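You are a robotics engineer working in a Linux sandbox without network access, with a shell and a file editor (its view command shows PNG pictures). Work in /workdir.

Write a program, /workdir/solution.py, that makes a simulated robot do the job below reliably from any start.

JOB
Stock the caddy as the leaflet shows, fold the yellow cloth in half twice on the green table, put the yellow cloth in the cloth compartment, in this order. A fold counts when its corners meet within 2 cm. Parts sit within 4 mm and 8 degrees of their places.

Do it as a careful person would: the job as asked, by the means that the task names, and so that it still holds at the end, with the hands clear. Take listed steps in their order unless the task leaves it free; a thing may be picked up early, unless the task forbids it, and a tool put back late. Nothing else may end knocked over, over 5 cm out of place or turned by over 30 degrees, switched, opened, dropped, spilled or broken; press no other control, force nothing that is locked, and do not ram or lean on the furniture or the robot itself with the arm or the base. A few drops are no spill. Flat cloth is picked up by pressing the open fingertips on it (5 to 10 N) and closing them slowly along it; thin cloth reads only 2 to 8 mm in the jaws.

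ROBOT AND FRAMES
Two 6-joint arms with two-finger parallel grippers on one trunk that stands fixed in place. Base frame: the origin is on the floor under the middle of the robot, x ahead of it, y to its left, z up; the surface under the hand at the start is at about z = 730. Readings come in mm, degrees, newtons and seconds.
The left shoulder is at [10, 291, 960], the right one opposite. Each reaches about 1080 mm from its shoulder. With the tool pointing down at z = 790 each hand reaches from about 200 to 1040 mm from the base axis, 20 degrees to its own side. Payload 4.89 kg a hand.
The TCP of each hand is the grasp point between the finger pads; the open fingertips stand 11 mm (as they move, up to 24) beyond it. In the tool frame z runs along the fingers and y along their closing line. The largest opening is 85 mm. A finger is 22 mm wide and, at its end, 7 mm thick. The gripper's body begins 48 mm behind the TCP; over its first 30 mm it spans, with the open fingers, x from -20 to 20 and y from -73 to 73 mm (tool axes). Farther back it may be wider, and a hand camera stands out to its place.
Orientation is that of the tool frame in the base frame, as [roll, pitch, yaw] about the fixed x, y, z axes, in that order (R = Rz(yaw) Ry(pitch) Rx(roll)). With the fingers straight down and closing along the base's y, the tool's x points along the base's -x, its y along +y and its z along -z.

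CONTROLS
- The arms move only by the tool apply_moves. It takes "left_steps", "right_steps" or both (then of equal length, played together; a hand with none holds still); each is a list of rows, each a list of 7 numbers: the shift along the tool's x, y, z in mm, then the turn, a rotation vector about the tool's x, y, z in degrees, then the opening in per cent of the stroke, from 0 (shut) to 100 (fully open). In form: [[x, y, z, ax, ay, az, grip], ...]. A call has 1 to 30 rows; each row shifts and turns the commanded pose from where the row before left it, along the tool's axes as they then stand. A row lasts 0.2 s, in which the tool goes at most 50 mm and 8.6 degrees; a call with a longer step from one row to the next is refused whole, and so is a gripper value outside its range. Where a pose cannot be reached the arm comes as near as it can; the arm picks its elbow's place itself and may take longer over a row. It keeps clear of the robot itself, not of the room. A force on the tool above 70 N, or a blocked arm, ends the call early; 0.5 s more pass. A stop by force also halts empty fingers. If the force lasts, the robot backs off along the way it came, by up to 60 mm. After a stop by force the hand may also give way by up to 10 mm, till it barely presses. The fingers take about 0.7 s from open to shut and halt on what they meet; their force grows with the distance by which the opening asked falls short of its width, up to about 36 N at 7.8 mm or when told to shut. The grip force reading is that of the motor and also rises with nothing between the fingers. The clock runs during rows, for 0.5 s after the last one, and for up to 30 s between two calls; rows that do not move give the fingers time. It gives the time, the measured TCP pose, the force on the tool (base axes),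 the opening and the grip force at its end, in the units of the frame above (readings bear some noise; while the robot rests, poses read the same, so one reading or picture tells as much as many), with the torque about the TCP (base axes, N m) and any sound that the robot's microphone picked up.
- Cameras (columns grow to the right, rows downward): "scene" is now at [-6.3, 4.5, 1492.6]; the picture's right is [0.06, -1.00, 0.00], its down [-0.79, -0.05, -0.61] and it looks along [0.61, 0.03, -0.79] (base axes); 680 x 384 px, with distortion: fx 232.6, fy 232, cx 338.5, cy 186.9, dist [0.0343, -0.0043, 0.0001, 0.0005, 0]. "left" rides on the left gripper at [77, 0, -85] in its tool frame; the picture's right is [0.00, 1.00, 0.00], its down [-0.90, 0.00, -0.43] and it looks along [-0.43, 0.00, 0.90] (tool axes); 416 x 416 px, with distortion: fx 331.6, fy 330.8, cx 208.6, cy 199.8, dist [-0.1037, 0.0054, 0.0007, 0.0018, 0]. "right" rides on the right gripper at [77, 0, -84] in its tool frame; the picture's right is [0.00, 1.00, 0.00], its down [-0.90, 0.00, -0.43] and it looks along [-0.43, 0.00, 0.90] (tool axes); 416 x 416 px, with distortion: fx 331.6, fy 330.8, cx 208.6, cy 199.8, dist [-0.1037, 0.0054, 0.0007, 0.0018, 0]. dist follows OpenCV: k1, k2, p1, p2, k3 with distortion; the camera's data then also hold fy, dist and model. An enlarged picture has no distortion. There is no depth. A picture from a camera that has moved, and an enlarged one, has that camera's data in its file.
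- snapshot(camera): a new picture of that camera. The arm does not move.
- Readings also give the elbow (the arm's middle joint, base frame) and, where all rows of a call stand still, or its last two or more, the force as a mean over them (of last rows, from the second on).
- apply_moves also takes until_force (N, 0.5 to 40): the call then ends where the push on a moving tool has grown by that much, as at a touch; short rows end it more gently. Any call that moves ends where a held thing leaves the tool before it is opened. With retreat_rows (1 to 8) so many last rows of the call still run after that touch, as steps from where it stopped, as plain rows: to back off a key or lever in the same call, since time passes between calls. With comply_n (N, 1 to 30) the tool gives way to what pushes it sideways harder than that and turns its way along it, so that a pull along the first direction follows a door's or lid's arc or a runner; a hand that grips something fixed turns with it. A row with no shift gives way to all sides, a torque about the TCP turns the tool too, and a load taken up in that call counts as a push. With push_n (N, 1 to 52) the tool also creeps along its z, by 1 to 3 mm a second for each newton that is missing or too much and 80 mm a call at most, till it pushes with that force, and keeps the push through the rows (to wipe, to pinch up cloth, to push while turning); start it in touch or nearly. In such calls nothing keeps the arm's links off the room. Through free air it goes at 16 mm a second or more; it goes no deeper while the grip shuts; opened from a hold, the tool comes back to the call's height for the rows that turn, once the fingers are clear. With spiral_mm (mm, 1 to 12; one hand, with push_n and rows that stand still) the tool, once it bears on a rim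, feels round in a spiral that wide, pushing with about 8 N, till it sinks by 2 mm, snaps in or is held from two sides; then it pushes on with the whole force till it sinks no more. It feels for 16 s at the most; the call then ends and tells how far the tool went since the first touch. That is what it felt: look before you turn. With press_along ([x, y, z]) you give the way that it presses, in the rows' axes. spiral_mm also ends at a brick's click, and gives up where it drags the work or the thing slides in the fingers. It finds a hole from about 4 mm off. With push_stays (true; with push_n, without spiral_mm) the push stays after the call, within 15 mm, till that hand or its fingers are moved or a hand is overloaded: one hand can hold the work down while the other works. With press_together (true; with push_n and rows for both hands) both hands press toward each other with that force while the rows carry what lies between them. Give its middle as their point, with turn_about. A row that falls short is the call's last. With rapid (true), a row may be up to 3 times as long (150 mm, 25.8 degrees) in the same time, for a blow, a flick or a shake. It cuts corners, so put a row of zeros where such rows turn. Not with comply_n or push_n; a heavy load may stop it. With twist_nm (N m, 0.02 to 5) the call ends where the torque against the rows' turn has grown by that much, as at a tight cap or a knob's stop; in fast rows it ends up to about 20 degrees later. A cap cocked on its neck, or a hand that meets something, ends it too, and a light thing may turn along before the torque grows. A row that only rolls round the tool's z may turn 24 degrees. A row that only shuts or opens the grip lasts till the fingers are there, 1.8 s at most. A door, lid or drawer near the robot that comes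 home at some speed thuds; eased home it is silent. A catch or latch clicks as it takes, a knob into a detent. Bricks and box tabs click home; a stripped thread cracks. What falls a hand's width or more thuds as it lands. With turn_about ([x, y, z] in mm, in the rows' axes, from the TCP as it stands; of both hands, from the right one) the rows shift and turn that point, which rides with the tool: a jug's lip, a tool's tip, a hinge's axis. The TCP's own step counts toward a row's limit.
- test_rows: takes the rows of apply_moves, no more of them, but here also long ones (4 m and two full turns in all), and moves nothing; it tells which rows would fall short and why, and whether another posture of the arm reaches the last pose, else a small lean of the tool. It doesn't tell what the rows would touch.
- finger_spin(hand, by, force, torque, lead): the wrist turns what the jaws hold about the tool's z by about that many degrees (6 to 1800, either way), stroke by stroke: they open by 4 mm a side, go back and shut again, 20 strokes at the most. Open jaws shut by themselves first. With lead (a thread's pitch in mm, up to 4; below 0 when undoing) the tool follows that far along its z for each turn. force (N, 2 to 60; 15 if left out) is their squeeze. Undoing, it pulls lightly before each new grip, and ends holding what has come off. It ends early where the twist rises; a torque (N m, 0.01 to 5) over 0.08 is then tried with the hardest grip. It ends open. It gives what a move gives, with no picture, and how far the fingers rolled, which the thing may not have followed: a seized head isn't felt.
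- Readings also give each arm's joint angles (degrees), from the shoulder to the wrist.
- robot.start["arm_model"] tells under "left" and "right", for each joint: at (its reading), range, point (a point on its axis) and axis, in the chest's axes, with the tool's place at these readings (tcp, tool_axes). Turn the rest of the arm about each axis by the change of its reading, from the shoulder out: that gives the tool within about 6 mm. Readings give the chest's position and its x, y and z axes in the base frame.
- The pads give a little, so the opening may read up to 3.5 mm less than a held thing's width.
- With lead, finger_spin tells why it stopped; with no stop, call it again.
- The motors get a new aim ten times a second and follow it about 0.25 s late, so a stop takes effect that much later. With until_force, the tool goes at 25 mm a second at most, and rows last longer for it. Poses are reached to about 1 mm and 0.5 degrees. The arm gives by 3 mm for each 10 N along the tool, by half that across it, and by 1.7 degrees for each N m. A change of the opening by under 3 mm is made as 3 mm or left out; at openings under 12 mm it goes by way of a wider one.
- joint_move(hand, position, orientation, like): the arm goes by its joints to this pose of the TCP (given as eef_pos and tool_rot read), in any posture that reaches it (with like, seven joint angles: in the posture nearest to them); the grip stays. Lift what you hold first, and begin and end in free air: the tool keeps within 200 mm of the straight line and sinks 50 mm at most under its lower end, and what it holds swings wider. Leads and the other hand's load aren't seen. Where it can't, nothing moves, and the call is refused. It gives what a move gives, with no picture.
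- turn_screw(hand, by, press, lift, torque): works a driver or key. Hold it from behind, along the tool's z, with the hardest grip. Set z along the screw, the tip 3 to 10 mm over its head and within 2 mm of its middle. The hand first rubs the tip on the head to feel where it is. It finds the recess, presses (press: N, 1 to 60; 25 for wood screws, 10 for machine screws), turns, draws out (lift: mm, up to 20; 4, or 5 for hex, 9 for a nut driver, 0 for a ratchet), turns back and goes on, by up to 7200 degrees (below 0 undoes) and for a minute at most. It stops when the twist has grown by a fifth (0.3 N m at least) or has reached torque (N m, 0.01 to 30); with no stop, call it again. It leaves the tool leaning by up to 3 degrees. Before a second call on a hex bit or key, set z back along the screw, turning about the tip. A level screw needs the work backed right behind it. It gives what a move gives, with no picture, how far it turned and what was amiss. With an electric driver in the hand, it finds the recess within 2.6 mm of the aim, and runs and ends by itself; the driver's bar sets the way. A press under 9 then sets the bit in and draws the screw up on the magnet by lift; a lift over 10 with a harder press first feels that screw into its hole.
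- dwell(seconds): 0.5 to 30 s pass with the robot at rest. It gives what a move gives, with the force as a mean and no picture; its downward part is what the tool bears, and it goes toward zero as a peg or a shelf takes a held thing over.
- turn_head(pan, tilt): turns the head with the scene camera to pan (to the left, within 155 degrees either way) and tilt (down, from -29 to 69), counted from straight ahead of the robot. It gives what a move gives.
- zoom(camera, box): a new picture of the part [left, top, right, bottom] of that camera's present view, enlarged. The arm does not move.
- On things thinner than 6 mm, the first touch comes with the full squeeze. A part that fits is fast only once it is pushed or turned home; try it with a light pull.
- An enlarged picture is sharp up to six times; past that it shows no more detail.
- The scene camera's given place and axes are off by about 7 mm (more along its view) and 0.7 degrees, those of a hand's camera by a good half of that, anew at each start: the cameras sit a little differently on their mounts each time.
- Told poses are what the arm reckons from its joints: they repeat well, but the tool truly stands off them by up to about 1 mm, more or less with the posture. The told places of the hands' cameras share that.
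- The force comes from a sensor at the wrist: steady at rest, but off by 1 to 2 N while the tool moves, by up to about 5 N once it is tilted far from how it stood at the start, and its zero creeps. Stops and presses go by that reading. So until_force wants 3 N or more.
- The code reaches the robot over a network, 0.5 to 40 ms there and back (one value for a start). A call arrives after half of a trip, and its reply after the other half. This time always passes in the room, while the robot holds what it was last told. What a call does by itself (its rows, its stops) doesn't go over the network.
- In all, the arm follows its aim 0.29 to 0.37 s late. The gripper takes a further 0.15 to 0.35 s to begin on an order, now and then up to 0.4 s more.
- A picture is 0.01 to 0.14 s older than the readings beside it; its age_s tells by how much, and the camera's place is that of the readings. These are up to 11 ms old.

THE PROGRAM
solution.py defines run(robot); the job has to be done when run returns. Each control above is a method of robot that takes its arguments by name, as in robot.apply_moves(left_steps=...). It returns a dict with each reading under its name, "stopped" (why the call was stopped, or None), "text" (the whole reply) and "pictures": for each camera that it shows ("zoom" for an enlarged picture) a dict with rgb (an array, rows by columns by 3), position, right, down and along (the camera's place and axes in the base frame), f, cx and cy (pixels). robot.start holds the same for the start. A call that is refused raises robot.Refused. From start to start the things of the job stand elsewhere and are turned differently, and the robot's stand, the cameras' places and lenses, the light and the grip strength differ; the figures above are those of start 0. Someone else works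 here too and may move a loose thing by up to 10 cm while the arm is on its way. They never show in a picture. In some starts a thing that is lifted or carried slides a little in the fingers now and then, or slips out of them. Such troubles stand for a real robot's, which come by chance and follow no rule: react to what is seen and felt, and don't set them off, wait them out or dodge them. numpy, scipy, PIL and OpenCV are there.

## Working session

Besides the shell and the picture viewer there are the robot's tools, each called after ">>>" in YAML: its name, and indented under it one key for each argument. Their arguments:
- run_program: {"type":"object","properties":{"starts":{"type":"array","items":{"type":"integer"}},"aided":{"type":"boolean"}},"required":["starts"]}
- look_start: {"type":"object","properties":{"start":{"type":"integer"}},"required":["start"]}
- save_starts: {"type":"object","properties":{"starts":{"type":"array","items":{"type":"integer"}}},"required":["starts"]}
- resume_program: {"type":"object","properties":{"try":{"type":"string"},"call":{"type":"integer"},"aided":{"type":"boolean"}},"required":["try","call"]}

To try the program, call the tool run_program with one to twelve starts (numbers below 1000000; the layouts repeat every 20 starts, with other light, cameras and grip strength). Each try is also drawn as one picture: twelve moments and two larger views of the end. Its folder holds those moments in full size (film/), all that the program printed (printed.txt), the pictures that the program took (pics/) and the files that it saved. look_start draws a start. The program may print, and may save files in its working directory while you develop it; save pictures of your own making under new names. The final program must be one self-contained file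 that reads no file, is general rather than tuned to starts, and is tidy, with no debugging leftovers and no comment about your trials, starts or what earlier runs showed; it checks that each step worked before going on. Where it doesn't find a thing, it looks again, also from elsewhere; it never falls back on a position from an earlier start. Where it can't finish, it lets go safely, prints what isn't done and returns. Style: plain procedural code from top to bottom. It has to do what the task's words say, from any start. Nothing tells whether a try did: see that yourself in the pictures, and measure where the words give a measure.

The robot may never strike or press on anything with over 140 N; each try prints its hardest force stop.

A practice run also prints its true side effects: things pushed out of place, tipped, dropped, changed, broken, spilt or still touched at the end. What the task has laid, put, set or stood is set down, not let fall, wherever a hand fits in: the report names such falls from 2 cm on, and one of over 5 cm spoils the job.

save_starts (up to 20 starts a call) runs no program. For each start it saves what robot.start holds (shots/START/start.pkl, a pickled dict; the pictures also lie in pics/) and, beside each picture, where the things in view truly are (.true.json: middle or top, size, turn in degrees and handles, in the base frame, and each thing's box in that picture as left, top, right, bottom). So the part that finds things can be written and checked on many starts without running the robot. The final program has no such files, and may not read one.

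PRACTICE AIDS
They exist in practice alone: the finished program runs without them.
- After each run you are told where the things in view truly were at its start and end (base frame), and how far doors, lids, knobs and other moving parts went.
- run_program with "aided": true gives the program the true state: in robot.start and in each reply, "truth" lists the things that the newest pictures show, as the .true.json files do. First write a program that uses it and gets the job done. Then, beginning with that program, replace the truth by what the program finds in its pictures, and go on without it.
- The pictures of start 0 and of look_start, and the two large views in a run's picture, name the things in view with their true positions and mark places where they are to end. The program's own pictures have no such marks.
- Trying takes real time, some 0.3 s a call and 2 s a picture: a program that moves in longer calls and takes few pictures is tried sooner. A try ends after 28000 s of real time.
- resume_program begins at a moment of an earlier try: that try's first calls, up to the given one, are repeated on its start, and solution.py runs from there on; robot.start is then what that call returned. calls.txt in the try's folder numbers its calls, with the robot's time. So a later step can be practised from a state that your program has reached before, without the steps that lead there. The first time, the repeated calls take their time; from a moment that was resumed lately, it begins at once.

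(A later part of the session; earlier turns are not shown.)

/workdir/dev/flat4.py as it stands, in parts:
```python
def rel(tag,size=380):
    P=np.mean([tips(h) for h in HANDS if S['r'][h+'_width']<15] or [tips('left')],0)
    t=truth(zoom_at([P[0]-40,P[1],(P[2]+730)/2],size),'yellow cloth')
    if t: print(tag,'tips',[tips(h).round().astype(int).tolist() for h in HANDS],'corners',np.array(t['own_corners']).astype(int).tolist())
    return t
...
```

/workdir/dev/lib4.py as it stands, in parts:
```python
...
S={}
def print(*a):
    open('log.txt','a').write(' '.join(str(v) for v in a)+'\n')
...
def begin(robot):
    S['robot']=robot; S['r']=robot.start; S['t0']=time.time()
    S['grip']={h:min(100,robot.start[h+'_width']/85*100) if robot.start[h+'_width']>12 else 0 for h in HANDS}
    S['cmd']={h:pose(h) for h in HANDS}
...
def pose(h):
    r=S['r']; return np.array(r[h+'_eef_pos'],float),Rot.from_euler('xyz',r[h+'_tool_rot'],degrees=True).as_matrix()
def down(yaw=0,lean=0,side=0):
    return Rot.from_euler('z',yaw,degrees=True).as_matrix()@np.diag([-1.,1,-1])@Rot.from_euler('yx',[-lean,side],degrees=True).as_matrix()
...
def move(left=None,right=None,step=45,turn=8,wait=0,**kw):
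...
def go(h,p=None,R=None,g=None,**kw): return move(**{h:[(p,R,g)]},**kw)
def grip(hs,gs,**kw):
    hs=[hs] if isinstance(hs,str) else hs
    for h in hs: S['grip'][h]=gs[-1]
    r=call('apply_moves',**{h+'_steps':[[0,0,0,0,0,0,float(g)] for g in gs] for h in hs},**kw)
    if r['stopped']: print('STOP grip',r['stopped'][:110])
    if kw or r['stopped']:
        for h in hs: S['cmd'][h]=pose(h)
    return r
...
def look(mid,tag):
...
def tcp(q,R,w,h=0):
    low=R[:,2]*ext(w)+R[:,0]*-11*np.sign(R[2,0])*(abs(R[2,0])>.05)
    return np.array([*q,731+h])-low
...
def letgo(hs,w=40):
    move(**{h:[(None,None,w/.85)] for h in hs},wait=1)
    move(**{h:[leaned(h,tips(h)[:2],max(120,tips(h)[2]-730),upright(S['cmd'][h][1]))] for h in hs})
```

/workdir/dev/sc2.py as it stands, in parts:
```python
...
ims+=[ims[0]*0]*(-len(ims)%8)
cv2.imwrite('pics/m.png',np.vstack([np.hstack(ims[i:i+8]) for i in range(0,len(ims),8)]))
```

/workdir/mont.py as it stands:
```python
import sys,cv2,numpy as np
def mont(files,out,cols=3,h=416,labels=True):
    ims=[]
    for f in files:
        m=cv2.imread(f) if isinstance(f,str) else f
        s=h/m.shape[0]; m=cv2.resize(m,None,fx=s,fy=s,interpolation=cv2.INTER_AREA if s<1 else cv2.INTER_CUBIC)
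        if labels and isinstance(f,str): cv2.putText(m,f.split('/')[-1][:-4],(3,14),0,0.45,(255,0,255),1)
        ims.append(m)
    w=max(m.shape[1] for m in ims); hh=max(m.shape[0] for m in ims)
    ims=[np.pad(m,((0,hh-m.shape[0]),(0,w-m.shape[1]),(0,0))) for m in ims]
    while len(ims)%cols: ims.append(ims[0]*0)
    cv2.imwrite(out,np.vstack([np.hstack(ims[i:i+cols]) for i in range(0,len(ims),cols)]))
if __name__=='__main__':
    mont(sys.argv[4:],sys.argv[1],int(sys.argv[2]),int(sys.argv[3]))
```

>>> run_program:
  starts: [0,1,2,3,4,7,11,13]
  aided: true

```text
start 0: the program ran to its end; ended at 234 s after 113 calls; force stops 0; side effects: none; picture: runs/009_start0/film.png
truly, at the start (base frame, mm): contact spray can middle [747.0, -401.0, 778.0], turned 171.0 degrees; screen cleaner middle [442.0, -277.0, 775.0], turned 162.0 degrees; dusting brush middle [653.0, -380.0, 768.0], turned -91.0 degrees; solder dispenser middle [745.0, -260.0, 761.0], turned 87.0 degrees; heat paste middle [655.0, -486.0, 749.0], turned -60.0 degrees; orange tape roll middle [615.0, -293.0, 739.0], turned 176.0 degrees; fuse pack middle [599.0, -402.0, 745.0], turned 14.0 degrees; yellow cloth middle [707.0, 153.0, 746.0], its own corners [[601.0, 190.0, 735.0], [647.0, 145.0, 733.0], [738.0, 56.0, 731.0], [735.0, 212.0, 755.0]], 32% lying open; green table top [748.0, 28.0, 730.0], turned -90.0 degrees; cloth compartment top [669.0, -140.0, 736.0], turned -90.0 degrees; grey caddy middle [603.0, -140.0, 744.0], turned -90.0 degrees; folded blue t-shirt middle [638.0, -752.0, 759.0], turned -89.0 degrees
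truly, at the end (base frame, mm): contact spray can middle [747.0, -401.0, 778.0], turned 171.0 degrees; screen cleaner middle [442.0, -277.0, 775.0], turned 162.0 degrees; dusting brush middle [653.0, -380.0, 768.0], turned -91.0 degrees; solder dispenser middle [745.0, -260.0, 761.0], turned 87.0 degrees; heat paste middle [655.0, -486.0, 749.0], turned -60.0 degrees; orange tape roll middle [615.0, -293.0, 739.0], turned 176.0 degrees; fuse pack middle [599.0, -402.0, 745.0], turned 14.0 degrees; yellow cloth middle [495.0, 184.0, 739.0], its own corners [[438.0, -2.0, 742.0], [636.0, 167.0, 731.0], [490.0, 339.0, 744.0], [440.0, 260.0, 743.0]], 48% lying open; green table top [748.0, 28.0, 730.0], turned -90.0 degrees; cloth compartment top [669.0, -140.0, 736.0], turned -90.0 degrees; grey caddy middle [603.0, -140.0, 744.0], turned -90.0 degrees; red drive module middle [458.0, 670.0, 741.0], turned -90.0 degrees

start 1: the program ran to its end; ended at 209 s after 109 calls; force stops 0; side effects: none; picture: runs/009_start1/film.png
truly, at the start (base frame, mm): contact spray can middle [537.0, -349.0, 778.0], turned 21.0 degrees; screen cleaner middle [703.0, -366.0, 775.0], turned -22.0 degrees; dusting brush middle [649.0, -239.0, 768.0], turned 165.0 degrees; solder dispenser middle [774.0, -432.0, 761.0], turned 26.0 degrees; heat paste middle [706.0, -239.0, 749.0], turned 78.0 degrees; orange tape roll middle [632.0, -403.0, 739.0], turned -75.0 degrees; fuse pack middle [786.0, -234.0, 745.0], turned -59.0 degrees; yellow cloth middle [697.0, 168.0, 752.0], its own corners [[603.0, 175.0, 740.0], [665.0, 158.0, 730.0], [784.0, 118.0, 731.0], [667.0, 207.0, 732.0]], 20% lying open; green table top [798.0, 77.0, 730.0], turned -90.0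 degrees; cloth compartment top [719.0, -90.0, 736.0], turned -90.0 degrees; grey caddy middle [653.0, -90.0, 744.0], turned -90.0 degrees
truly, at the end (base frame, mm): fuse pack middle [786.0, -234.0, 745.0], turned -59.0 degrees; yellow cloth middle [671.0, 252.0, 737.0], its own corners [[766.0, 388.0, 731.0], [561.0, 236.0, 734.0], [531.0, 151.0, 731.0], [790.0, 171.0, 740.0]], 57% lying open; green table top [798.0, 77.0, 730.0], turned -90.0 degrees; cloth compartment top [719.0, -90.0, 736.0], turned -90.0 degrees; grey caddy middle [653.0, -90.0, 744.0], turned -90.0 degrees

start 2: the program ran to its end; ended at 230 s after 116 calls; force stops 0; side effects: none; picture: runs/009_start2/film.png
truly, at the start (base frame, mm): contact spray can middle [638.0, -415.0, 778.0], turned 61.0 degrees; screen cleaner middle [759.0, -301.0, 775.0], turned -152.0 degrees; dusting brush middle [483.0, -220.0, 768.0], turned 94.0 degrees; solder dispenser middle [503.0, -321.0, 761.0], turned 51.0 degrees; heat paste middle [651.0, -254.0, 749.0], turned -109.0 degrees; orange tape roll middle [572.0, -276.0, 739.0], turned -106.0 degrees; fuse pack middle [518.0, -370.0, 745.0], turned 99.0 degrees; yellow cloth middle [614.0, 165.0, 753.0], its own corners [[528.0, 190.0, 737.0], [576.0, 127.0, 731.0], [685.0, 92.0, 731.0], [590.0, 226.0, 731.0]], 20% lying open; green table top [748.0, 77.0, 730.0], turned -90.0 degrees; cloth compartment top [669.0, -90.0, 736.0], turned -90.0 degrees; grey caddy middle [603.0, -90.0, 744.0], turned -90.0 degrees
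truly, at the end (base frame, mm): yellow cloth middle [665.0, 246.0, 738.0], its own corners [[811.0, 159.0, 738.0], [735.0, 337.0, 776.0], [548.0, 300.0, 733.0], [543.0, 143.0, 731.0]], 53% lying open; green table top [748.0, 77.0, 730.0], turned -90.0 degrees; cloth compartment top [669.0, -90.0, 736.0], turned -90.0 degrees; leaflet middle [940.0, -4.0, 863.0], turned -83.0 degrees; grey caddy middle [603.0, -90.0, 744.0], turned -90.0 degrees

start 3: the program ran to its end; ended at 71 s after 39 calls; force stops 0; side effects: none; picture: runs/009_start3/film.png
truly, at the start (base frame, mm): contact spray can middle [926.0, -363.0, 778.0], turned 41.0 degrees; screen cleaner middle [646.0, -278.0, 775.0], turned -167.0 degrees; dusting brush middle [552.0, -340.0, 768.0], turned 93.0 degrees; solder dispenser middle [641.0, -413.0, 761.0], turned 41.0 degrees; heat paste middle [857.0, -160.0, 749.0], turned 9.0 degrees; orange tape roll middle [805.0, -426.0, 739.0], turned 127.0 degrees; fuse pack middle [724.0, -302.0, 745.0], turned -2.0 degrees; yellow cloth middle [696.0, 179.0, 746.0], its own corners [[607.0, 249.0, 735.0], [641.0, 184.0, 731.0], [723.0, 81.0, 731.0], [770.0, 237.0, 736.0]], 29% lying open; green table top [798.0, 77.0, 730.0], turned -90.0 degrees; cloth compartment top [719.0, -90.0, 736.0], turned -90.0 degrees; grey caddy middle [653.0, -90.0, 744.0], turned -90.0 degrees
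truly, at the end (base frame, mm): screen cleaner middle [646.0, -278.0, 775.0], turned -167.0 degrees; dusting brush middle [552.0, -340.0, 768.0], turned 93.0 degrees; solder dispenser middle [641.0, -413.0, 761.0], turned 41.0 degrees; heat paste middle [857.0, -160.0, 749.0], turned 9.0 degrees; orange tape roll middle [805.0, -426.0, 739.0], turned 127.0 degrees; fuse pack middle [724.0, -302.0, 745.0], turned -2.0 degrees; yellow cloth middle [777.0, 185.0, 736.0], its own corners [[820.0, 33.0, 744.0], [694.0, 112.0, 732.0], [778.0, 361.0, 745.0], [653.0, 216.0, 731.0]], 46% lying open; green table top [798.0, 77.0, 730.0], turned -90.0 degrees; cloth compartment top [719.0, -90.0, 736.0], turned -90.0 degrees; grey caddy middle [653.0, -90.0, 744.0], turned -90.0 degrees

start 4: the program ran to its end; ended at 213 s after 122 calls; force stops 0; side effects: none; picture: runs/009_start4/film.png
truly, at the start (base frame, mm): contact spray can middle [622.0, -284.0, 778.0], turned 38.0 degrees; screen cleaner middle [518.0, -470.0, 775.0], turned 66.0 degrees; dusting brush middle [764.0, -387.0, 768.0], turned 63.0 degrees; solder dispenser middle [619.0, -477.0, 761.0], turned -106.0 degrees; heat paste middle [634.0, -412.0, 749.0], turned -118.0 degrees; orange tape roll middle [701.0, -469.0, 739.0], turned 102.0 degrees; fuse pack middle [860.0, -151.0, 745.0], turned -73.0 degrees; yellow cloth middle [724.0, 212.0, 750.0], its own corners [[631.0, 226.0, 732.0], [696.0, 205.0, 731.0], [835.0, 177.0, 731.0], [705.0, 236.0, 737.0]], 22% lying open; green table top [798.0, 28.0, 730.0], turned -90.0 degrees; cloth compartment top [719.0, -140.0, 736.0], turned -90.0 degrees; grey caddy middle [653.0, -140.0, 744.0], turned -90.0 degrees
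truly, at the end (base frame, mm): screen cleaner middle [518.0, -470.0, 775.0], turned 66.0 degrees; fuse pack middle [860.0, -151.0, 745.0], turned -73.0 degrees; yellow cloth middle [571.0, 148.0, 737.0], its own corners [[515.0, 21.0, 736.0], [665.0, 24.0, 731.0], [682.0, 278.0, 731.0], [472.0, 241.0, 732.0]], 64% lying open; green table top [798.0, 28.0, 730.0], turned -90.0 degrees; cloth compartment top [719.0, -140.0, 736.0], turned -90.0 degrees; grey caddy middle [653.0, -140.0, 744.0], turned -90.0 degrees

start 7: the program ran to its end; ended at 190 s after 119 calls; force stops 0; side effects: none; picture: runs/009_start7/film.png
truly, at the start (base frame, mm): contact spray can middle [567.0, -401.0, 778.0], turned -62.0 degrees; screen cleaner middle [529.0, -324.0, 775.0], turned 109.0 degrees; dusting brush middle [681.0, -279.0, 768.0], turned 154.0 degrees; solder dispenser middle [510.0, -444.0, 761.0], turned 134.0 degrees; heat paste middle [743.0, -307.0, 749.0], turned 160.0 degrees; orange tape roll middle [792.0, -434.0, 739.0], turned -178.0 degrees; fuse pack middle [460.0, -281.0, 745.0], turned -52.0 degrees; yellow cloth middle [634.0, 149.0, 748.0], its own corners [[541.0, 184.0, 736.0], [581.0, 135.0, 731.0], [693.0, 65.0, 731.0], [655.0, 209.0, 741.0]], 24% lying open; green table top [748.0, 27.0, 730.0], turned -90.0 degrees; cloth compartment top [669.0, -140.0, 736.0], turned -90.0 degrees; grey caddy middle [603.0, -140.0, 744.0], turned -90.0 degrees
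truly, at the end (base frame, mm): contact spray can middle [567.0, -401.0, 778.0], turned -62.0 degrees; screen cleaner middle [529.0, -324.0, 775.0], turned 109.0 degrees; dusting brush middle [681.0, -279.0, 768.0], turned 154.0 degrees; solder dispenser middle [510.0, -444.0, 761.0], turned 134.0 degrees; heat paste middle [743.0, -307.0, 749.0], turned 160.0 degrees; orange tape roll middle [792.0, -434.0, 739.0], turned -178.0 degrees; fuse pack middle [460.0, -281.0, 745.0], turned -52.0 degrees; yellow cloth middle [665.0, -115.0, 744.0], its own corners [[619.0, -230.0, 737.0], [623.0, -219.0, 736.0], [580.0, -1.0, 731.0], [608.0, 13.0, 731.0]], 41% lying open; green table top [748.0, 27.0, 730.0], turned -90.0 degrees; cloth compartment top [669.0, -140.0, 736.0], turned -90.0 degrees; grey caddy middle [603.0, -140.0, 744.0], turned -90.0 degrees; leaflet middle [966.0, -95.0, 863.0], turned -92.0 degrees

start 11: the program ran to its end; ended at 210 s after 158 calls; force stops 0; side effects: none; picture: runs/009_start11/film.png
truly, at the start (base frame, mm): contact spray can middle [720.0, -187.0, 778.0], turned 178.0 degrees; screen cleaner middle [635.0, -388.0, 775.0], turned -154.0 degrees; dusting brush middle [791.0, -225.0, 768.0], turned 110.0 degrees; solder dispenser middle [547.0, -234.0, 761.0], turned 74.0 degrees; heat paste middle [492.0, -269.0, 749.0], turned -49.0 degrees; orange tape roll middle [490.0, -379.0, 739.0], turned 105.0 degrees; fuse pack middle [658.0, -212.0, 745.0], turned -158.0 degrees; yellow cloth middle [625.0, 322.0, 746.0], its own corners [[528.0, 359.0, 733.0], [579.0, 323.0, 731.0], [692.0, 241.0, 731.0], [642.0, 381.0, 734.0]], 24% lying open; green table top [698.0, 127.0, 730.0], turned -90.0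 degrees; cloth compartment top [619.0, -40.0, 736.0], turned -90.0 degrees; grey caddy middle [553.0, -40.0, 744.0], turned -90.0 degrees; leaflet middle [843.0, 78.0, 863.0], turned -91.0 degrees
truly, at the end (base frame, mm): yellow cloth middle [601.0, 260.0, 737.0], its own corners [[712.0, 140.0, 731.0], [658.0, 396.0, 736.0], [459.0, 350.0, 737.0], [555.0, 148.0, 740.0]], 69% lying open; green table top [698.0, 127.0, 730.0], turned -90.0 degrees; cloth compartment top [619.0, -40.0, 736.0], turned -90.0 degrees; leaflet middle [843.0, 78.0, 863.0], turned -91.0 degrees; grey caddy middle [553.0, -40.0, 744.0], turned -90.0 degrees

start 13: the program ran to its end; ended at 212 s after 114 calls; force stops 0; side effects: none; picture: runs/009_start13/film.png
truly, at the start (base frame, mm): contact spray can middle [788.0, -204.0, 778.0], turned -46.0 degrees; screen cleaner middle [734.0, -298.0, 775.0], turned 81.0 degrees; dusting brush middle [797.0, -120.0, 768.0], turned -13.0 degrees; solder dispenser middle [937.0, -167.0, 761.0], turned -3.0 degrees; heat paste middle [873.0, -221.0, 749.0], turned -175.0 degrees; orange tape roll middle [875.0, -129.0, 739.0], turned 7.0 degrees; fuse pack middle [593.0, -260.0, 745.0], turned -180.0 degrees; yellow cloth middle [821.0, 394.0, 751.0], its own corners [[732.0, 382.0, 735.0], [785.0, 374.0, 730.0], [914.0, 369.0, 731.0], [783.0, 452.0, 731.0]], 20% lying open; green table top [898.0, 177.0, 730.0], turned -90.0 degrees; cloth compartment top [819.0, 10.0, 736.0], turned -90.0 degrees; grey caddy middle [753.0, 10.0, 744.0], turned -90.0 degrees; folded blue t-shirt middle [788.0, -602.0, 759.0], turned -89.0 degrees; folded blue t-shirt middle [784.0, -612.0, 739.0], turned -91.0 degrees
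truly, at the end (base frame, mm): contact spray can middle [788.0, -204.0, 778.0], turned -46.0 degrees; dusting brush middle [797.0, -120.0, 768.0], turned -13.0 degrees; orange tape roll middle [875.0, -129.0, 739.0], turned 7.0 degrees; yellow cloth middle [703.0, 264.0, 735.0], its own corners [[583.0, 407.0, 731.0], [582.0, 148.0, 731.0], [800.0, 109.0, 742.0], [810.0, 370.0, 731.0]], 80% lying open; green table top [898.0, 177.0, 730.0], turned -90.0 degrees; cloth compartment top [819.0, 10.0, 736.0], turned -90.0 degrees; grey caddy middle [753.0, 10.0, 744.0], turned -90.0 degrees; leaflet middle [1053.0, 85.0, 863.0], turned -89.0 degrees
```

```bash
cd /workdir; cat > seq.py <<'E'
import sys,glob,cv2,numpy as np
run=sys.argv[1]; H=int(sys.argv[2]); rows=[]
for s in sys.argv[3:]:
    ims=[]
    for f in sorted(glob.glob(f'runs/{run}_start{s}/top*.png')):
        im=cv2.imread(f); im=cv2.resize(im,(H*im.shape[1]//im.shape[0],H),interpolation=cv2.INTER_AREA); cv2.putText(im,s+' '+f.split('top')[-1][:-4],(2,12),0,.45,(255,255,255),1); ims.append(im)
    if ims: rows.append(np.hstack(ims))
W=max(r.shape[1] for r in rows)
cv2.imwrite('pics/m.png',np.vstack([np.pad(r,((0,0),(0,W-r.shape[1]),(0,0))) for r in rows]))
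E
python3 seq.py 009 205 0 1 2 3 4 7 11 13; grep -h 'STOP\|OFF\|REACH' runs/009_start*/log.txt | grep -v 'as much as' | cut -c1-150
```

```text
OFF left 6.7 []
OFF left 182.9 []
OFF right 402.4 []
OFF left 285.3 []
OFF right 158.7 []
STOP stopped in row 1 (left hand): the held thing left the tool; the commanded pose is now the measured one
OFF left 146.7 []
OFF right 353.8 []
OFF left 309.5 []
OFF right 198.2 []
STOP stopped in row 2 (left hand): the arm was blocked (arm near the other arm); the commanded pose is now the meas
OFF left 252.9 ['stops so far: 1']
OFF right 396.5 ['stops so far: 1']
OFF left 284.0 ['stops so far: 1']
OFF right 124.3 ['stops so far: 1']
OFF left 62.4 ['stops so far: 1']
OFF right 36.6 ['stops so far: 1']
OFF left 340.1 ['stops so far: 1']
OFF right 489.8 ['stops so far: 1']
OFF left 125.7 ['stops so far: 1']
OFF left 131.8 ['stops so far: 1']
OFF left 126.1 ['stops so far: 1']
OFF left 132.8 ['stops so far: 1']
OFF left 9.0 ['stops so far: 1']
OFF left 123.0 ['stops so far: 1']
OFF left 129.0 ['stops so far: 1']
OFF left 8.0 ['stops so far: 1']
OFF left 51.2 ['stops so far: 1']
OFF left 335.4 ['stops so far: 1']
OFF right 489.7 ['stops so far: 1']
OFF left 134.1 ['stops so far: 1']
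OFF left 140.1 ['stops so far: 1']
OFF left 7.2 ['stops so far: 1']
OFF left 131.9 ['stops so far: 1']
OFF left 138.1 ['stops so far: 1']
OFF left 7.6 ['stops so far: 1']
OFF left 129.7 ['stops so far: 1']
OFF left 136.1 ['stops so far: 1']
OFF left 7.3 ['stops so far: 1']
OFF left 51.2 ['stops so far: 1']
OFF left 335.4 ['stops so far: 1']
OFF right 489.7 ['stops so far: 1']
OFF left 134.9 ['stops so far: 1']
OFF left 140.9 ['stops so far: 1']
OFF left 7.5 ['stops so far: 1']
OFF left 132.7 ['stops so far: 1']
OFF left 138.9 ['stops so far: 1']
OFF left 7.5 ['stops so far: 1']
OFF left 130.5 ['stops so far: 1']
OFF left 136.9 ['stops so far: 1']
OFF left 7.1 ['stops so far: 1']
OFF left 51.2 ['stops so far: 1']
OFF left 335.4 ['stops so far: 1']
OFF right 489.7 ['stops so far: 1']
OFF left 135.0 ['stops so far: 1']
OFF left 141.0 ['stops so far: 1']
OFF left 7.5 ['stops so far: 1']
OFF left 132.7 ['stops so far: 1']
OFF left 138.9 ['stops so far: 1']
OFF left 7.2 ['stops so far: 1']
OFF left 130.6 ['stops so far: 1']
OFF left 136.9 ['stops so far: 1']
OFF left 7.3 ['stops so far: 1']
OFF left 51.2 ['stops so far: 1']
OFF left 134.7 []
OFF right 298.4 []
STOP stopped in row 1 (left hand): the held thing left the tool; the commanded pose is now the measured one
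OFF left 9.7 []
OFF left 419.5 []
OFF right 235.1 []
REACH right [842. 294. 755.] 813 -101
OFF left 139.9 []
OFF right 272.1 []
OFF left 14.3 []
OFF right 10.5 []
STOP grip stopped in row 3 (right hand): the held thing left the tool; the commanded pose is now the measured one
OFF left 6.1 []
OFF left 8.2 []
OFF left 150.7 []
OFF right 347.0 []
OFF left 335.5 []
OFF right 182.3 []
STOP stopped in row 2 (left hand): the arm was blocked (arm near the other arm); the commanded pose is now the meas
STOP stopped in row 4 (left hand): the arm was blocked (arm near the other arm); the commanded pose is now the meas
OFF left 318.6 ['stops so far: 2']
OFF right 159.7 ['stops so far: 2']
OFF left 23.5 ['stops so far: 2']
OFF right 56.0 ['stops so far: 2']
OFF left 207.4 ['stops so far: 2']
OFF right 93.4 ['stops so far: 2']
OFF left 174.6 ['stops so far: 2']
OFF right 80.3 ['stops so far: 2']
STOP stopped in row 2 (left hand): the arm was blocked (arm near the other arm); the commanded pose is now the meas
OFF left 168.8 ['stops so far: 3']
OFF right 56.4 ['stops so far: 3']
OFF left 150.7 ['stops so far: 3']
OFF right 56.2 ['stops so far: 3']
OFF left 139.3 ['stops so far: 3']
OFF right 38.1 ['stops so far: 3']
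OFF left 138.6 ['stops so far: 3']
OFF right 44.8 ['stops so far: 3']
OFF right 71.7 ['stops so far: 3']
OFF left 31.1 []
OFF left 308.0 []
```

View /workdir/pics/m.png

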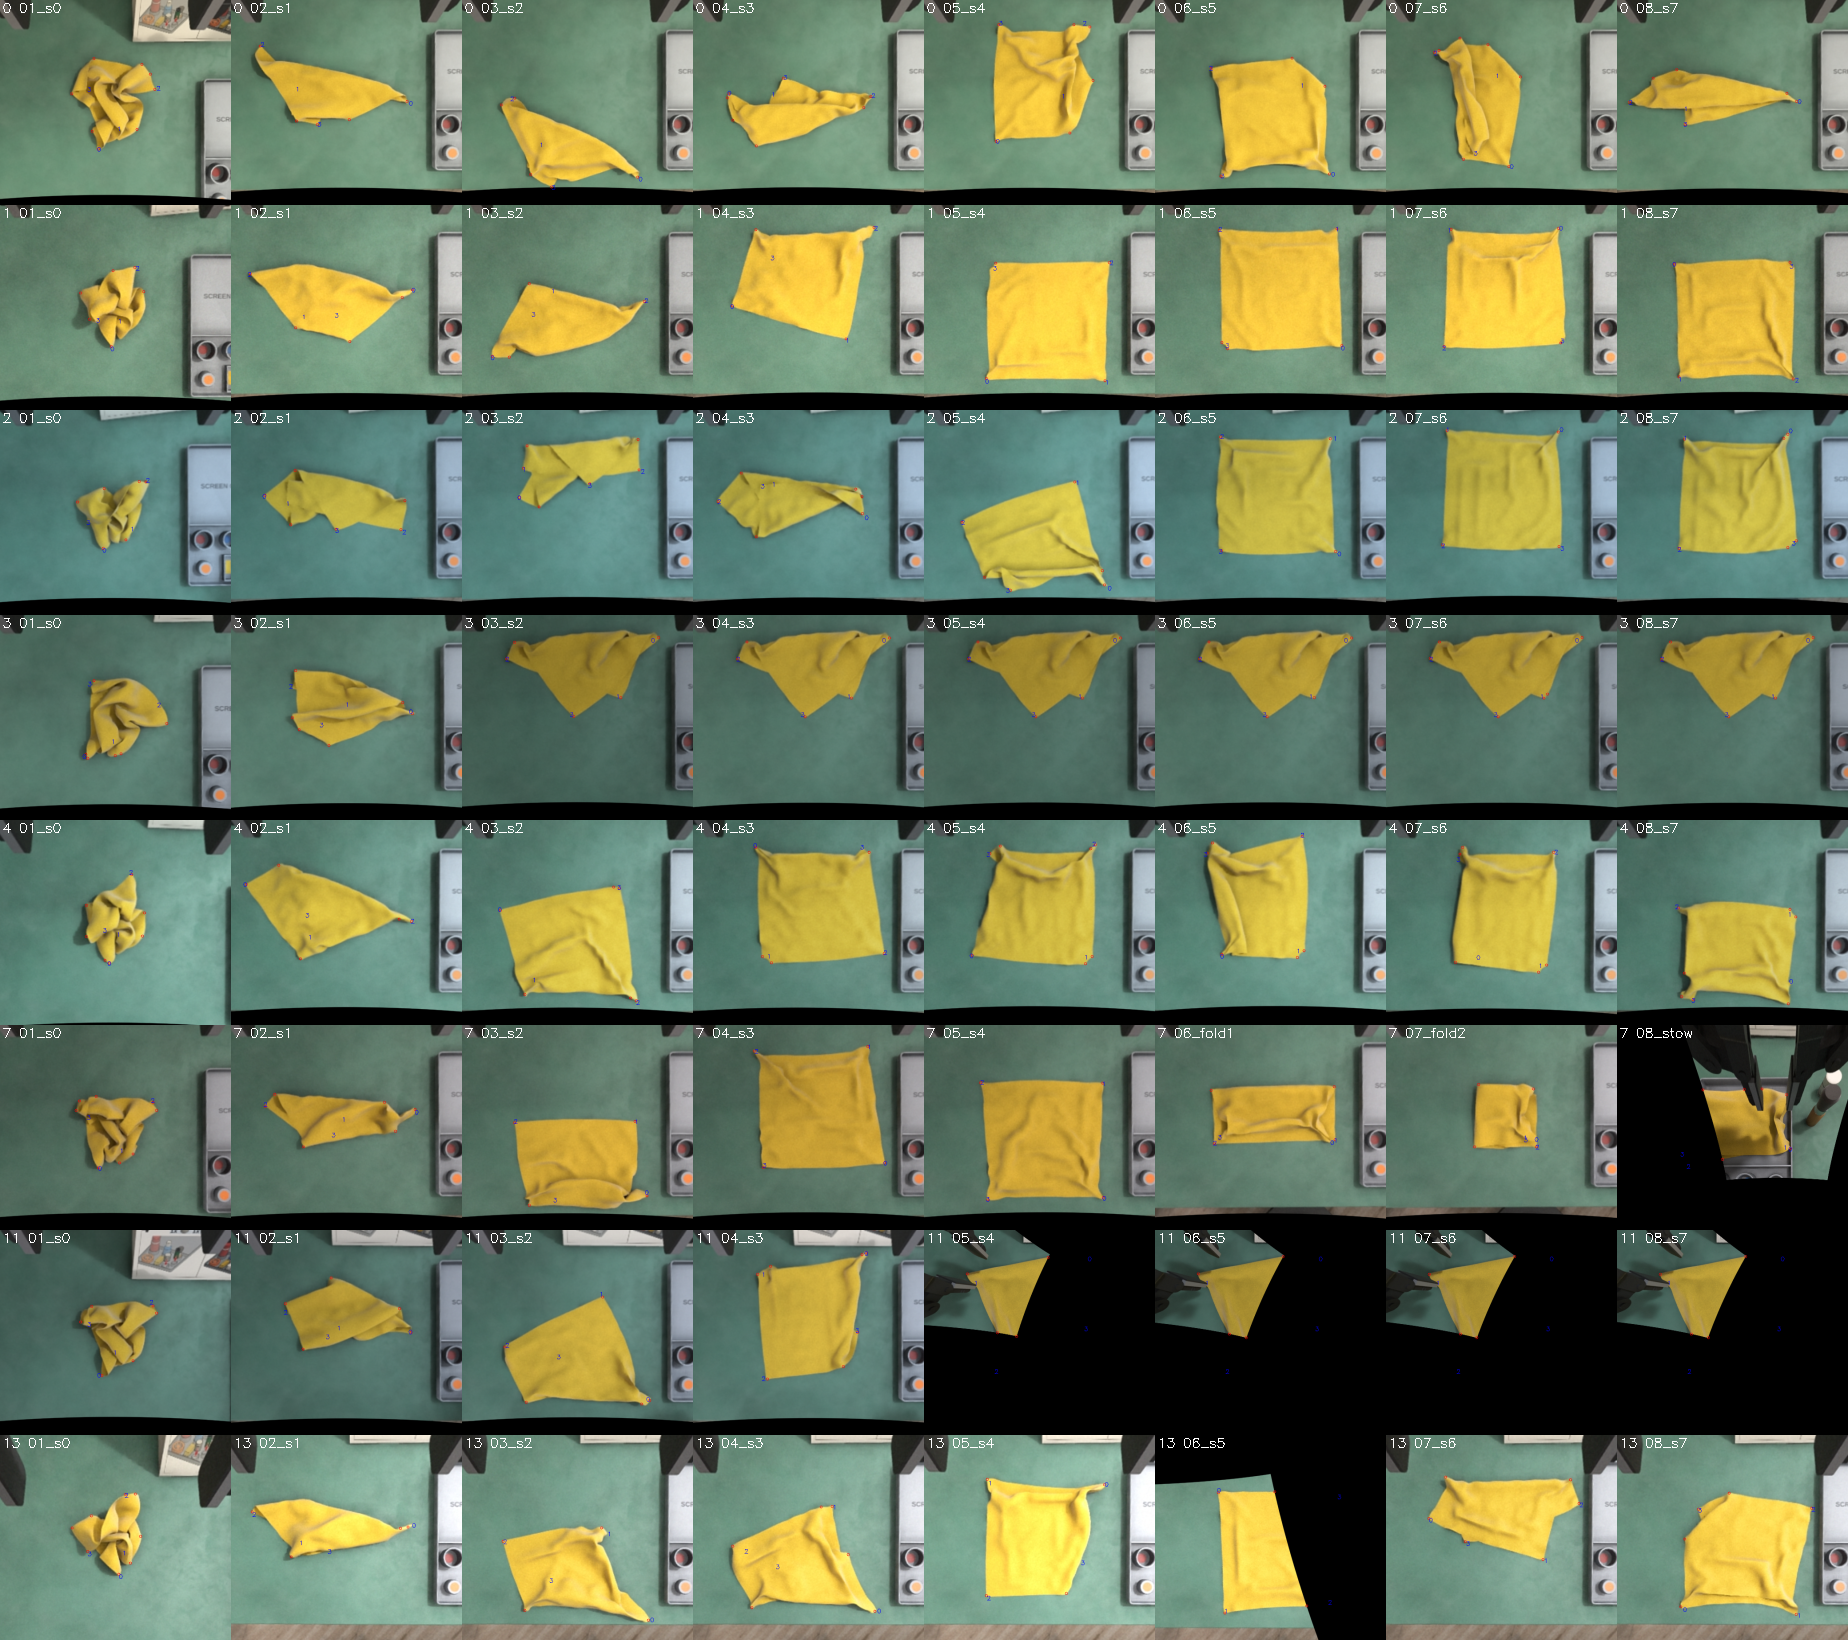

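```bash
cd /workdir; sed -n '/FLAT/,$p' runs/009_start7/log.txt | cut -c1-220 | grep -v '^area'; python3 mont.py pics/m.png 4 330 runs/009_start7/cam_{before1_left,before1_right,held1_left,held1_right,pinched2_left,before2_left,held2_left}.png runs/009_start7/top07*; cp pics/m.png pics/m2.png; python3 mont.py pics/m.png 3 340 $(ls runs/009_start7/pics/*zoom.png | tail -11)
```

```text
FLAT 108.9 [257, 378, 274, 262, 367, 262]
PINCH fold0 l w0 44 F 9 1 w 2.3 gf 10 10 dt 1.9
PINCH   reshut 2.1 33.8
PINCH fold0 r w0 44 F 6 11 w 2.3 gf 4 34 dt 1.9
pinched tips [[455, 240, 743], [459, 39, 740]] corners [[439, 14, 740], [685, 9, 731], [684, 285, 735], [442, 256, 743]]
STOP stopped in row 3 (right hand): the force on the tool changed by as much as was asked; the commanded pose now l
span 210 2.1 2.3
half tips [[678, 243, 820], [678, 37, 820]] corners [[658, 14, 820], [549, 7, 735], [542, 278, 731], [663, 257, 823]]
before tips [[568, 243, 785], [568, 37, 785]] corners [[547, 14, 785], [549, 7, 735], [542, 278, 731], [554, 257, 789]]
held tips [[562, 245, 736], [567, 40, 736]] corners [[548, 16, 737], [549, 6, 736], [542, 279, 731], [547, 260, 739]]
fold1 cloth [604.0, 143.0, 735.0] [[543.0, 14.0, 731.0], [548.0, 6.0, 732.0], [542.0, 278.0, 731.0], [555.0, 267.0, 734.0]] 0.46 {'top_z': 756.0}
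FOLD1 [9, 264, 272, 253, 261, 17]
PINCH fold2_0 l w0 44 F 5 9 w 2.3 gf 10 10 dt 5.8
PINCH   reshut 2.1 33.7
pinched2 tips [[609, 35, 740], [480, -160, 1006]] corners [[557, 5, 765], [556, 8, 734], [543, 268, 731], [553, 253, 734]]
hang2 tips [[578, 23, 980], [480, -160, 1006]] corners [[521, 1, 1002], [527, -3, 969], [526, 40, 740], [527, 49, 751]]
half2 tips [[578, 283, 815], [480, -160, 1006]] corners [[519, 287, 848], [525, 259, 804], [531, 80, 734], [550, 101, 740]]
before2 tips [[578, 173, 785], [480, -160, 1006]] corners [[525, 149, 805], [524, 150, 773], [531, 80, 735], [550, 101, 740]]
held2 tips [[608, 98, 738], [480, -160, 1006]] corners [[566, 62, 753], [553, 88, 733], [532, 61, 735], [548, 89, 731]]
fold2 cloth [600.0, 142.0, 738.0] [[550.0, 74.0, 732.0], [554.0, 99.0, 734.0], [533.0, 72.0, 736.0], [549.0, 98.0, 731.0]] 0.25 {'top_z': 756.0}
FOLD2 [25, 17, 34, 24, 5, 30]
PINCH stow_0 l w0 50 F 8 14 w 3.7 gf 8 7 dt 5.8
PINCH   reshut 3.7 6.7
hang3 tips [[657, -65, 910], [480, -160, 1006]] corners [[619, -86, 912], [621, -74, 908], [573, -5, 731], [597, 14, 731]]
held3 tips [[657, -200, 750], [480, -160, 1006]] corners [[619, -219, 751], [621, -208, 748], [580, -1, 731], [608, 13, 731]]
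OFF left 31.1 []
OFF left 308.0 []
stow cloth [665.0, -115.0, 744.0] [[619.0, -230.0, 737.0], [623.0, -219.0, 736.0], [580.0, -1.0, 731.0], [608.0, 13.0, 731.0]] 0.41 {'top_z': 771.0}
STOW [11, 232, 222, 243, 232, 31]
```

View /workdir/pics/m.png

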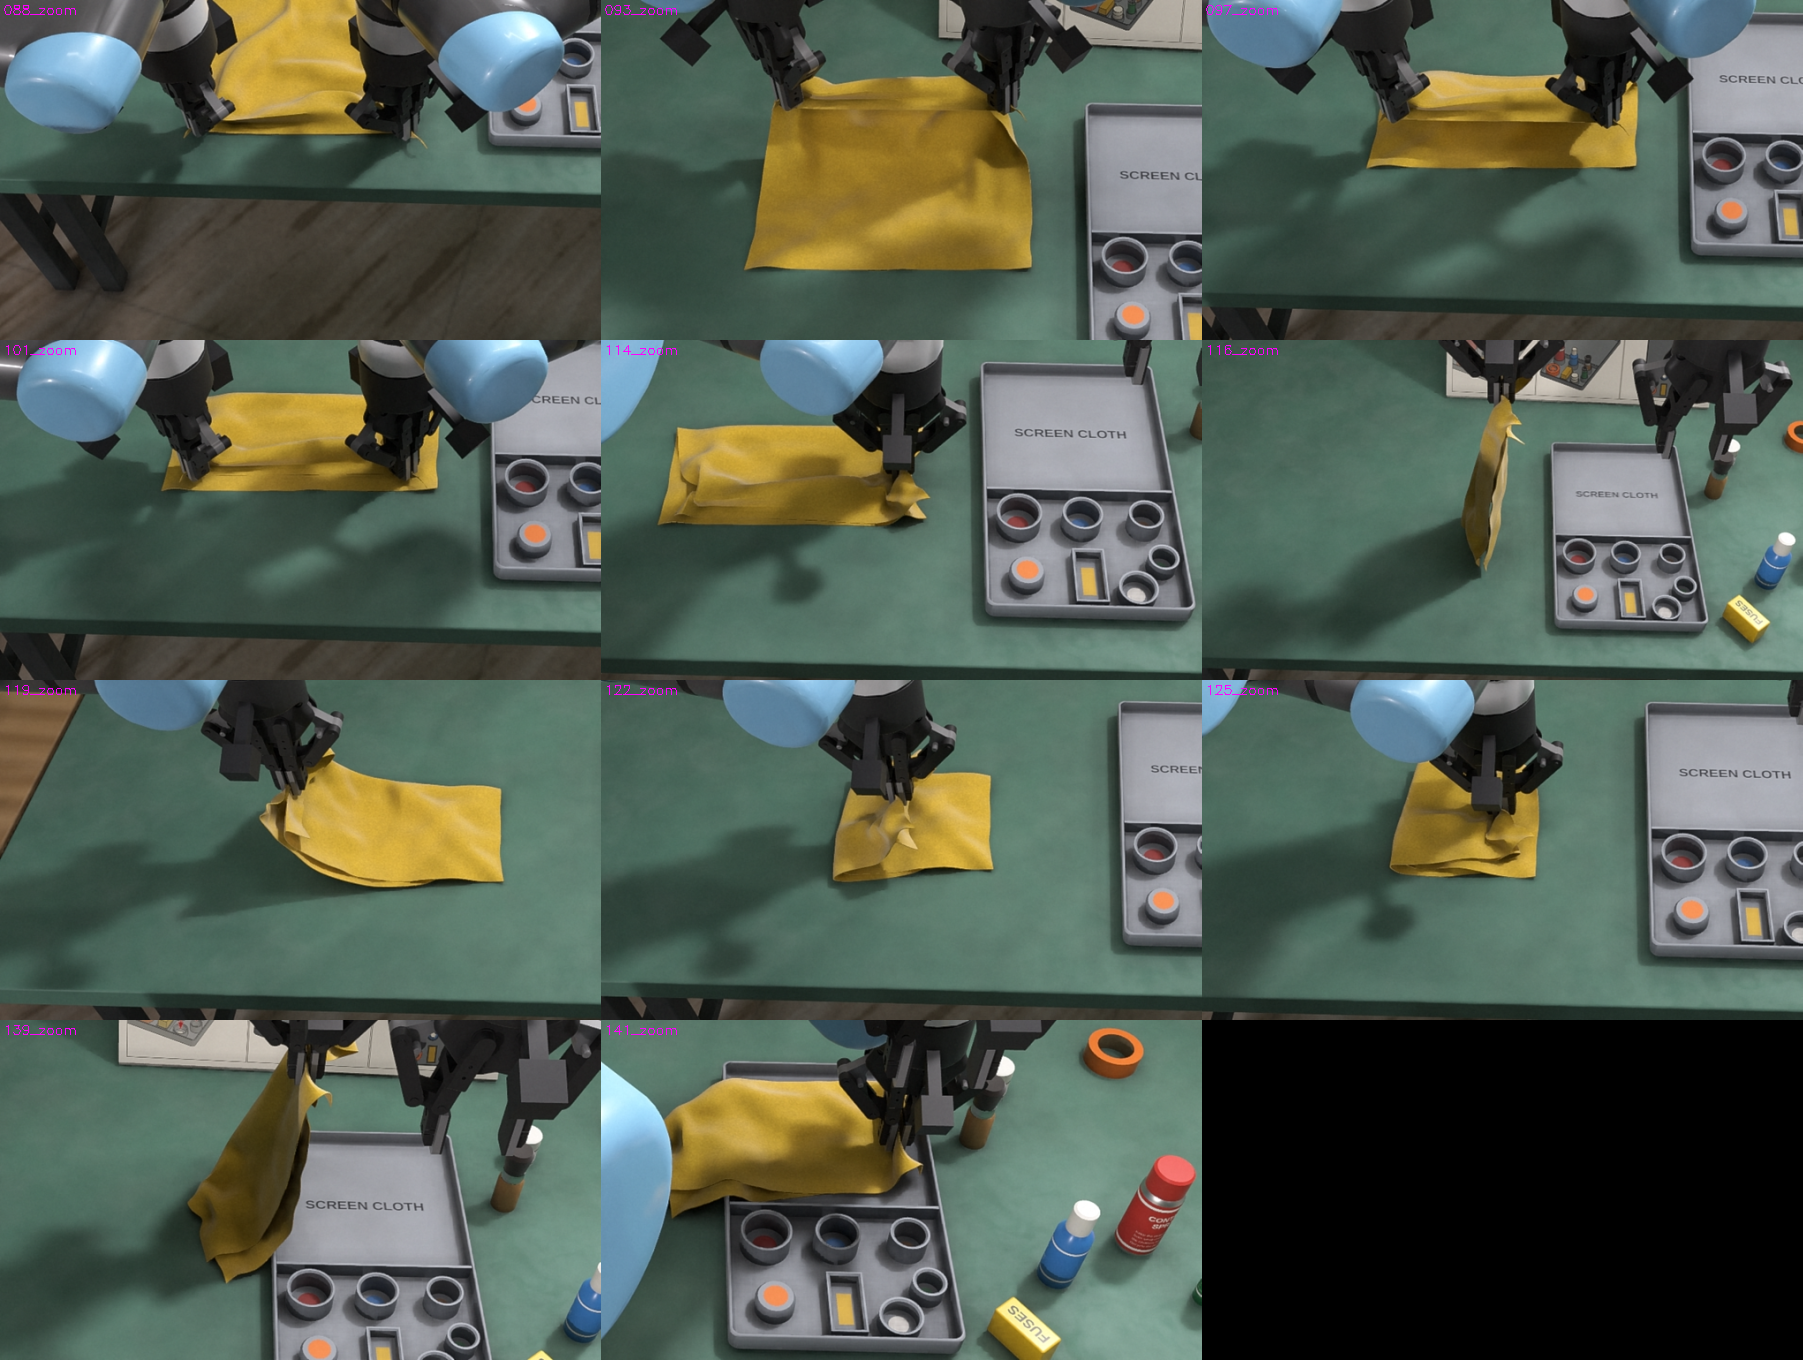

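View /workdir/pics/m2.png

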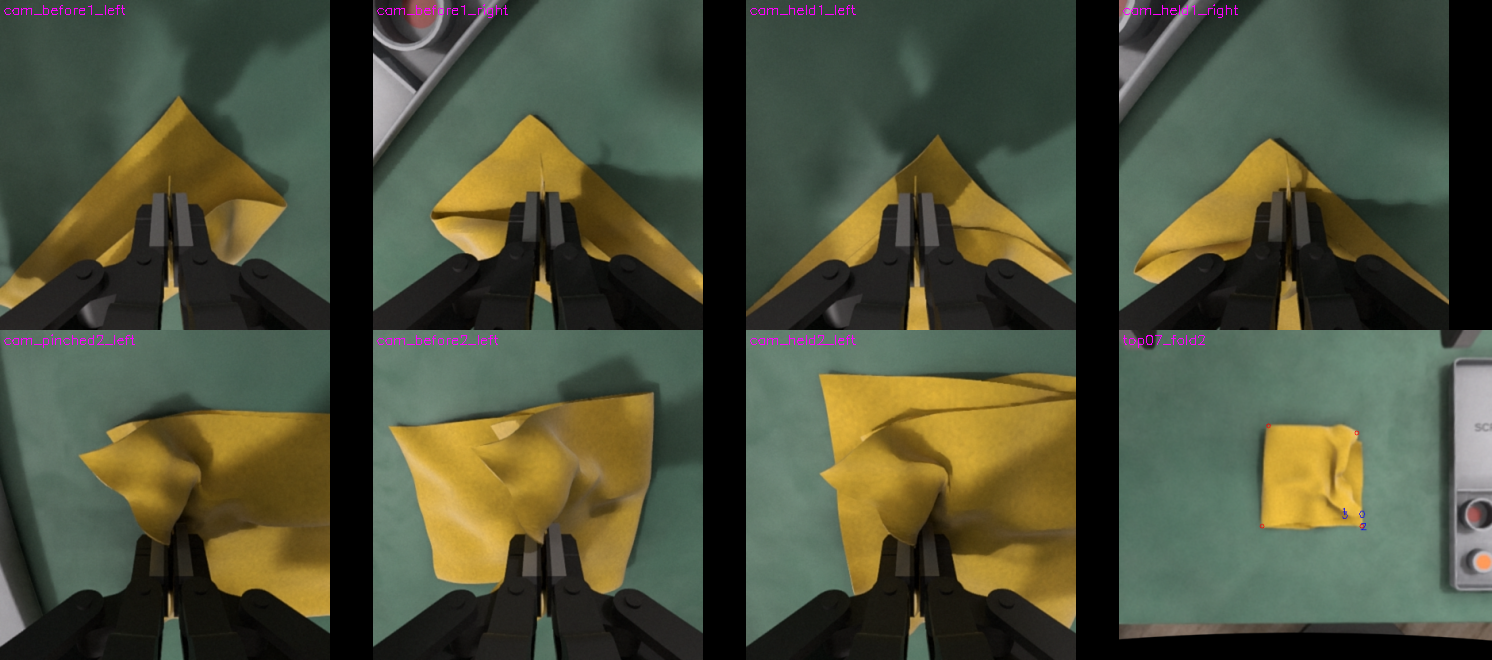

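```bash
cd /workdir; cut -c1-110 runs/009_start7/calls.txt | sed -n '84,120p'; cat > dev/m1.py <<'E'
def setup(robot):
    begin(robot); cad=CAD
    S['caddy']=cad[:2]; S['front']=cad[0]-195; S['wall']=cad[1]+93
    I=np.eye(3); S['boxes']=[(np.array([*cad[:2],744]),np.array([155,93,14]),I),(np.array([cad[0]-50,cad[1],785]),np.array([20,80,48]),I),
      (np.array([cad[0]+194+48+10,cad[1]+120,862]),np.array([10,210,141]),Rot.from_euler('y',20,degrees=True).as_matrix())]
CAD=[603,-140]
def pinch2(q,yaw,w,f,mode,tag,pull=(0,0),lift=40,h='left'):
    R=down(yaw); q=np.array(q,float)
    move(**{h:[(tcp(q,R,w,60),R,w/.85),(tcp(q,R,w,12),)]},wait=1)
    F0=S['r'][h+'_ft_force'][2]; t=S['r']['time']
    seq=[0,0] if 'fast' in mode else [*np.arange(w-4,12,-4),0,0]
    if 'push' in mode:
        go(h,tcp(q,R,w,5)); grip(h,[w/.85]*5,push_n=f); F=S['r'][h+'_ft_force'][2]-F0; z=pose(h)[0][2]
        grip(h,[v/.85 for v in seq],push_n=f)
    else:
        move(**{h:[(tcp(q,R,w,0),)]},step=7,wait=1)
        for i in range(3):
            F=S['r'][h+'_ft_force'][2]-F0
            if abs(F-f)<2: break
            go(h,S['cmd'][h][0]+[0,0,np.clip((F-f)/3.3,-4,8)],wait=1)
        z=pose(h)[0][2]; n=len(seq)-1
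        move(**{h:[(S['cmd'][h][0]+np.array([*pull,0.8])*min(1,(i+1)/n),None,v/.85) for i,v in enumerate(seq)]})
    F2=S['r'][h+'_ft_force'][2]-F0; w1=S['r'][h+'_width']; t=S['r']['time']-t
    go(h,S['cmd'][h][0]+[0,0,lift],wait=1)
    print('P2',tag,mode,'w0',w,'F',round(F),round(F2),'z',z,'w',w1,S['r'][h+'_width'],'gf',S['r'][h+'_grasp_force'],'dt',round(t,1)); rel(tag,250)
    go(h,S['cmd'][h][0]+[0,0,4-lift]); letgo([h])
def run(robot):
    setup(robot)
    pinch2((610,143),0,44,8,'push-slow','mid')
    pinch2((568,253),-45,44,8,'push-slow','NL')
    pinch2((568,30),45,44,8,'pos-slow','NR')
    pinch2((652,253),45,44,8,'pos-fast','FL')
    pinch2((652,30),-45,44,15,'pos-fast','FR')
    look([600,140],'end')
E
cat dev/lib4.py dev/flat4.py dev/m1.py > solution.py
```

```text
84 136.4 s apply_moves
85 136.4 s snapshot
86 139.3 s apply_moves
87 140.6 s apply_moves
88 146.4 s apply_moves
89 147.2 s apply_moves
90 148.8 s apply_moves
91 148.8 s snapshot
92 148.9 s zoom
93 151.1 s apply_moves
94 151.1 s zoom
95 154.3 s apply_moves
96 154.3 s zoom
97 156.4 s apply_moves
98 156.4 s snapshot
99 156.4 s zoom
100 158.4 s apply_moves
101 158.5 s snapshot
102 158.5 s zoom
103 160.5 s apply_moves
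104 161.7 s apply_moves
105 164.0 s apply_moves
106 164.0 s snapshot
107 166.7 s apply_moves
108 167.9 s apply_moves
109 173.7 s apply_moves
110 174.6 s apply_moves
111 180.6 s apply_moves
112 183.4 s apply_moves
113 183.4 s zoom
114 186.8 s apply_moves
115 186.8 s zoom
116 188.4 s apply_moves
117 189.7 s apply_moves
118 190.5 s apply_moves
119 190.5 s snapshot
```

>>> resume_program:
  try: "runs/009_start7"
  call: 85
  aided: true

```text
start 7: the program ran to its end; ended at 213 s after 50 calls; force stops 0; side effects: none; picture: runs/010_start7/film.png
truly, at the start (base frame, mm): contact spray can middle [567.0, -401.0, 778.0], turned -62.0 degrees; screen cleaner middle [529.0, -324.0, 775.0], turned 109.0 degrees; dusting brush middle [681.0, -279.0, 768.0], turned 154.0 degrees; solder dispenser middle [510.0, -444.0, 761.0], turned 134.0 degrees; heat paste middle [743.0, -307.0, 749.0], turned 160.0 degrees; orange tape roll middle [792.0, -434.0, 739.0], turned -178.0 degrees; fuse pack middle [460.0, -281.0, 745.0], turned -52.0 degrees; yellow cloth middle [634.0, 149.0, 748.0], its own corners [[541.0, 184.0, 736.0], [581.0, 135.0, 731.0], [693.0, 65.0, 731.0], [655.0, 209.0, 741.0]], 24% lying open; green table top [748.0, 27.0, 730.0], turned -90.0 degrees; cloth compartment top [669.0, -140.0, 736.0], turned -90.0 degrees; grey caddy middle [603.0, -140.0, 744.0], turned -90.0 degrees
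truly, at the end (base frame, mm): contact spray can middle [567.0, -401.0, 778.0], turned -62.0 degrees; screen cleaner middle [529.0, -324.0, 775.0], turned 109.0 degrees; dusting brush middle [681.0, -279.0, 768.0], turned 154.0 degrees; solder dispenser middle [510.0, -444.0, 761.0], turned 134.0 degrees; heat paste middle [743.0, -307.0, 749.0], turned 160.0 degrees; orange tape roll middle [792.0, -434.0, 739.0], turned -178.0 degrees; fuse pack middle [460.0, -281.0, 745.0], turned -52.0 degrees; yellow cloth middle [613.0, 148.0, 735.0], its own corners [[549.0, 14.0, 732.0], [564.0, 12.0, 732.0], [563.0, 285.0, 731.0], [572.0, 273.0, 736.0]], 45% lying open; green table top [748.0, 27.0, 730.0], turned -90.0 degrees; cloth compartment top [669.0, -140.0, 736.0], turned -90.0 degrees; grey caddy middle [603.0, -140.0, 744.0], turned -90.0 degrees
```

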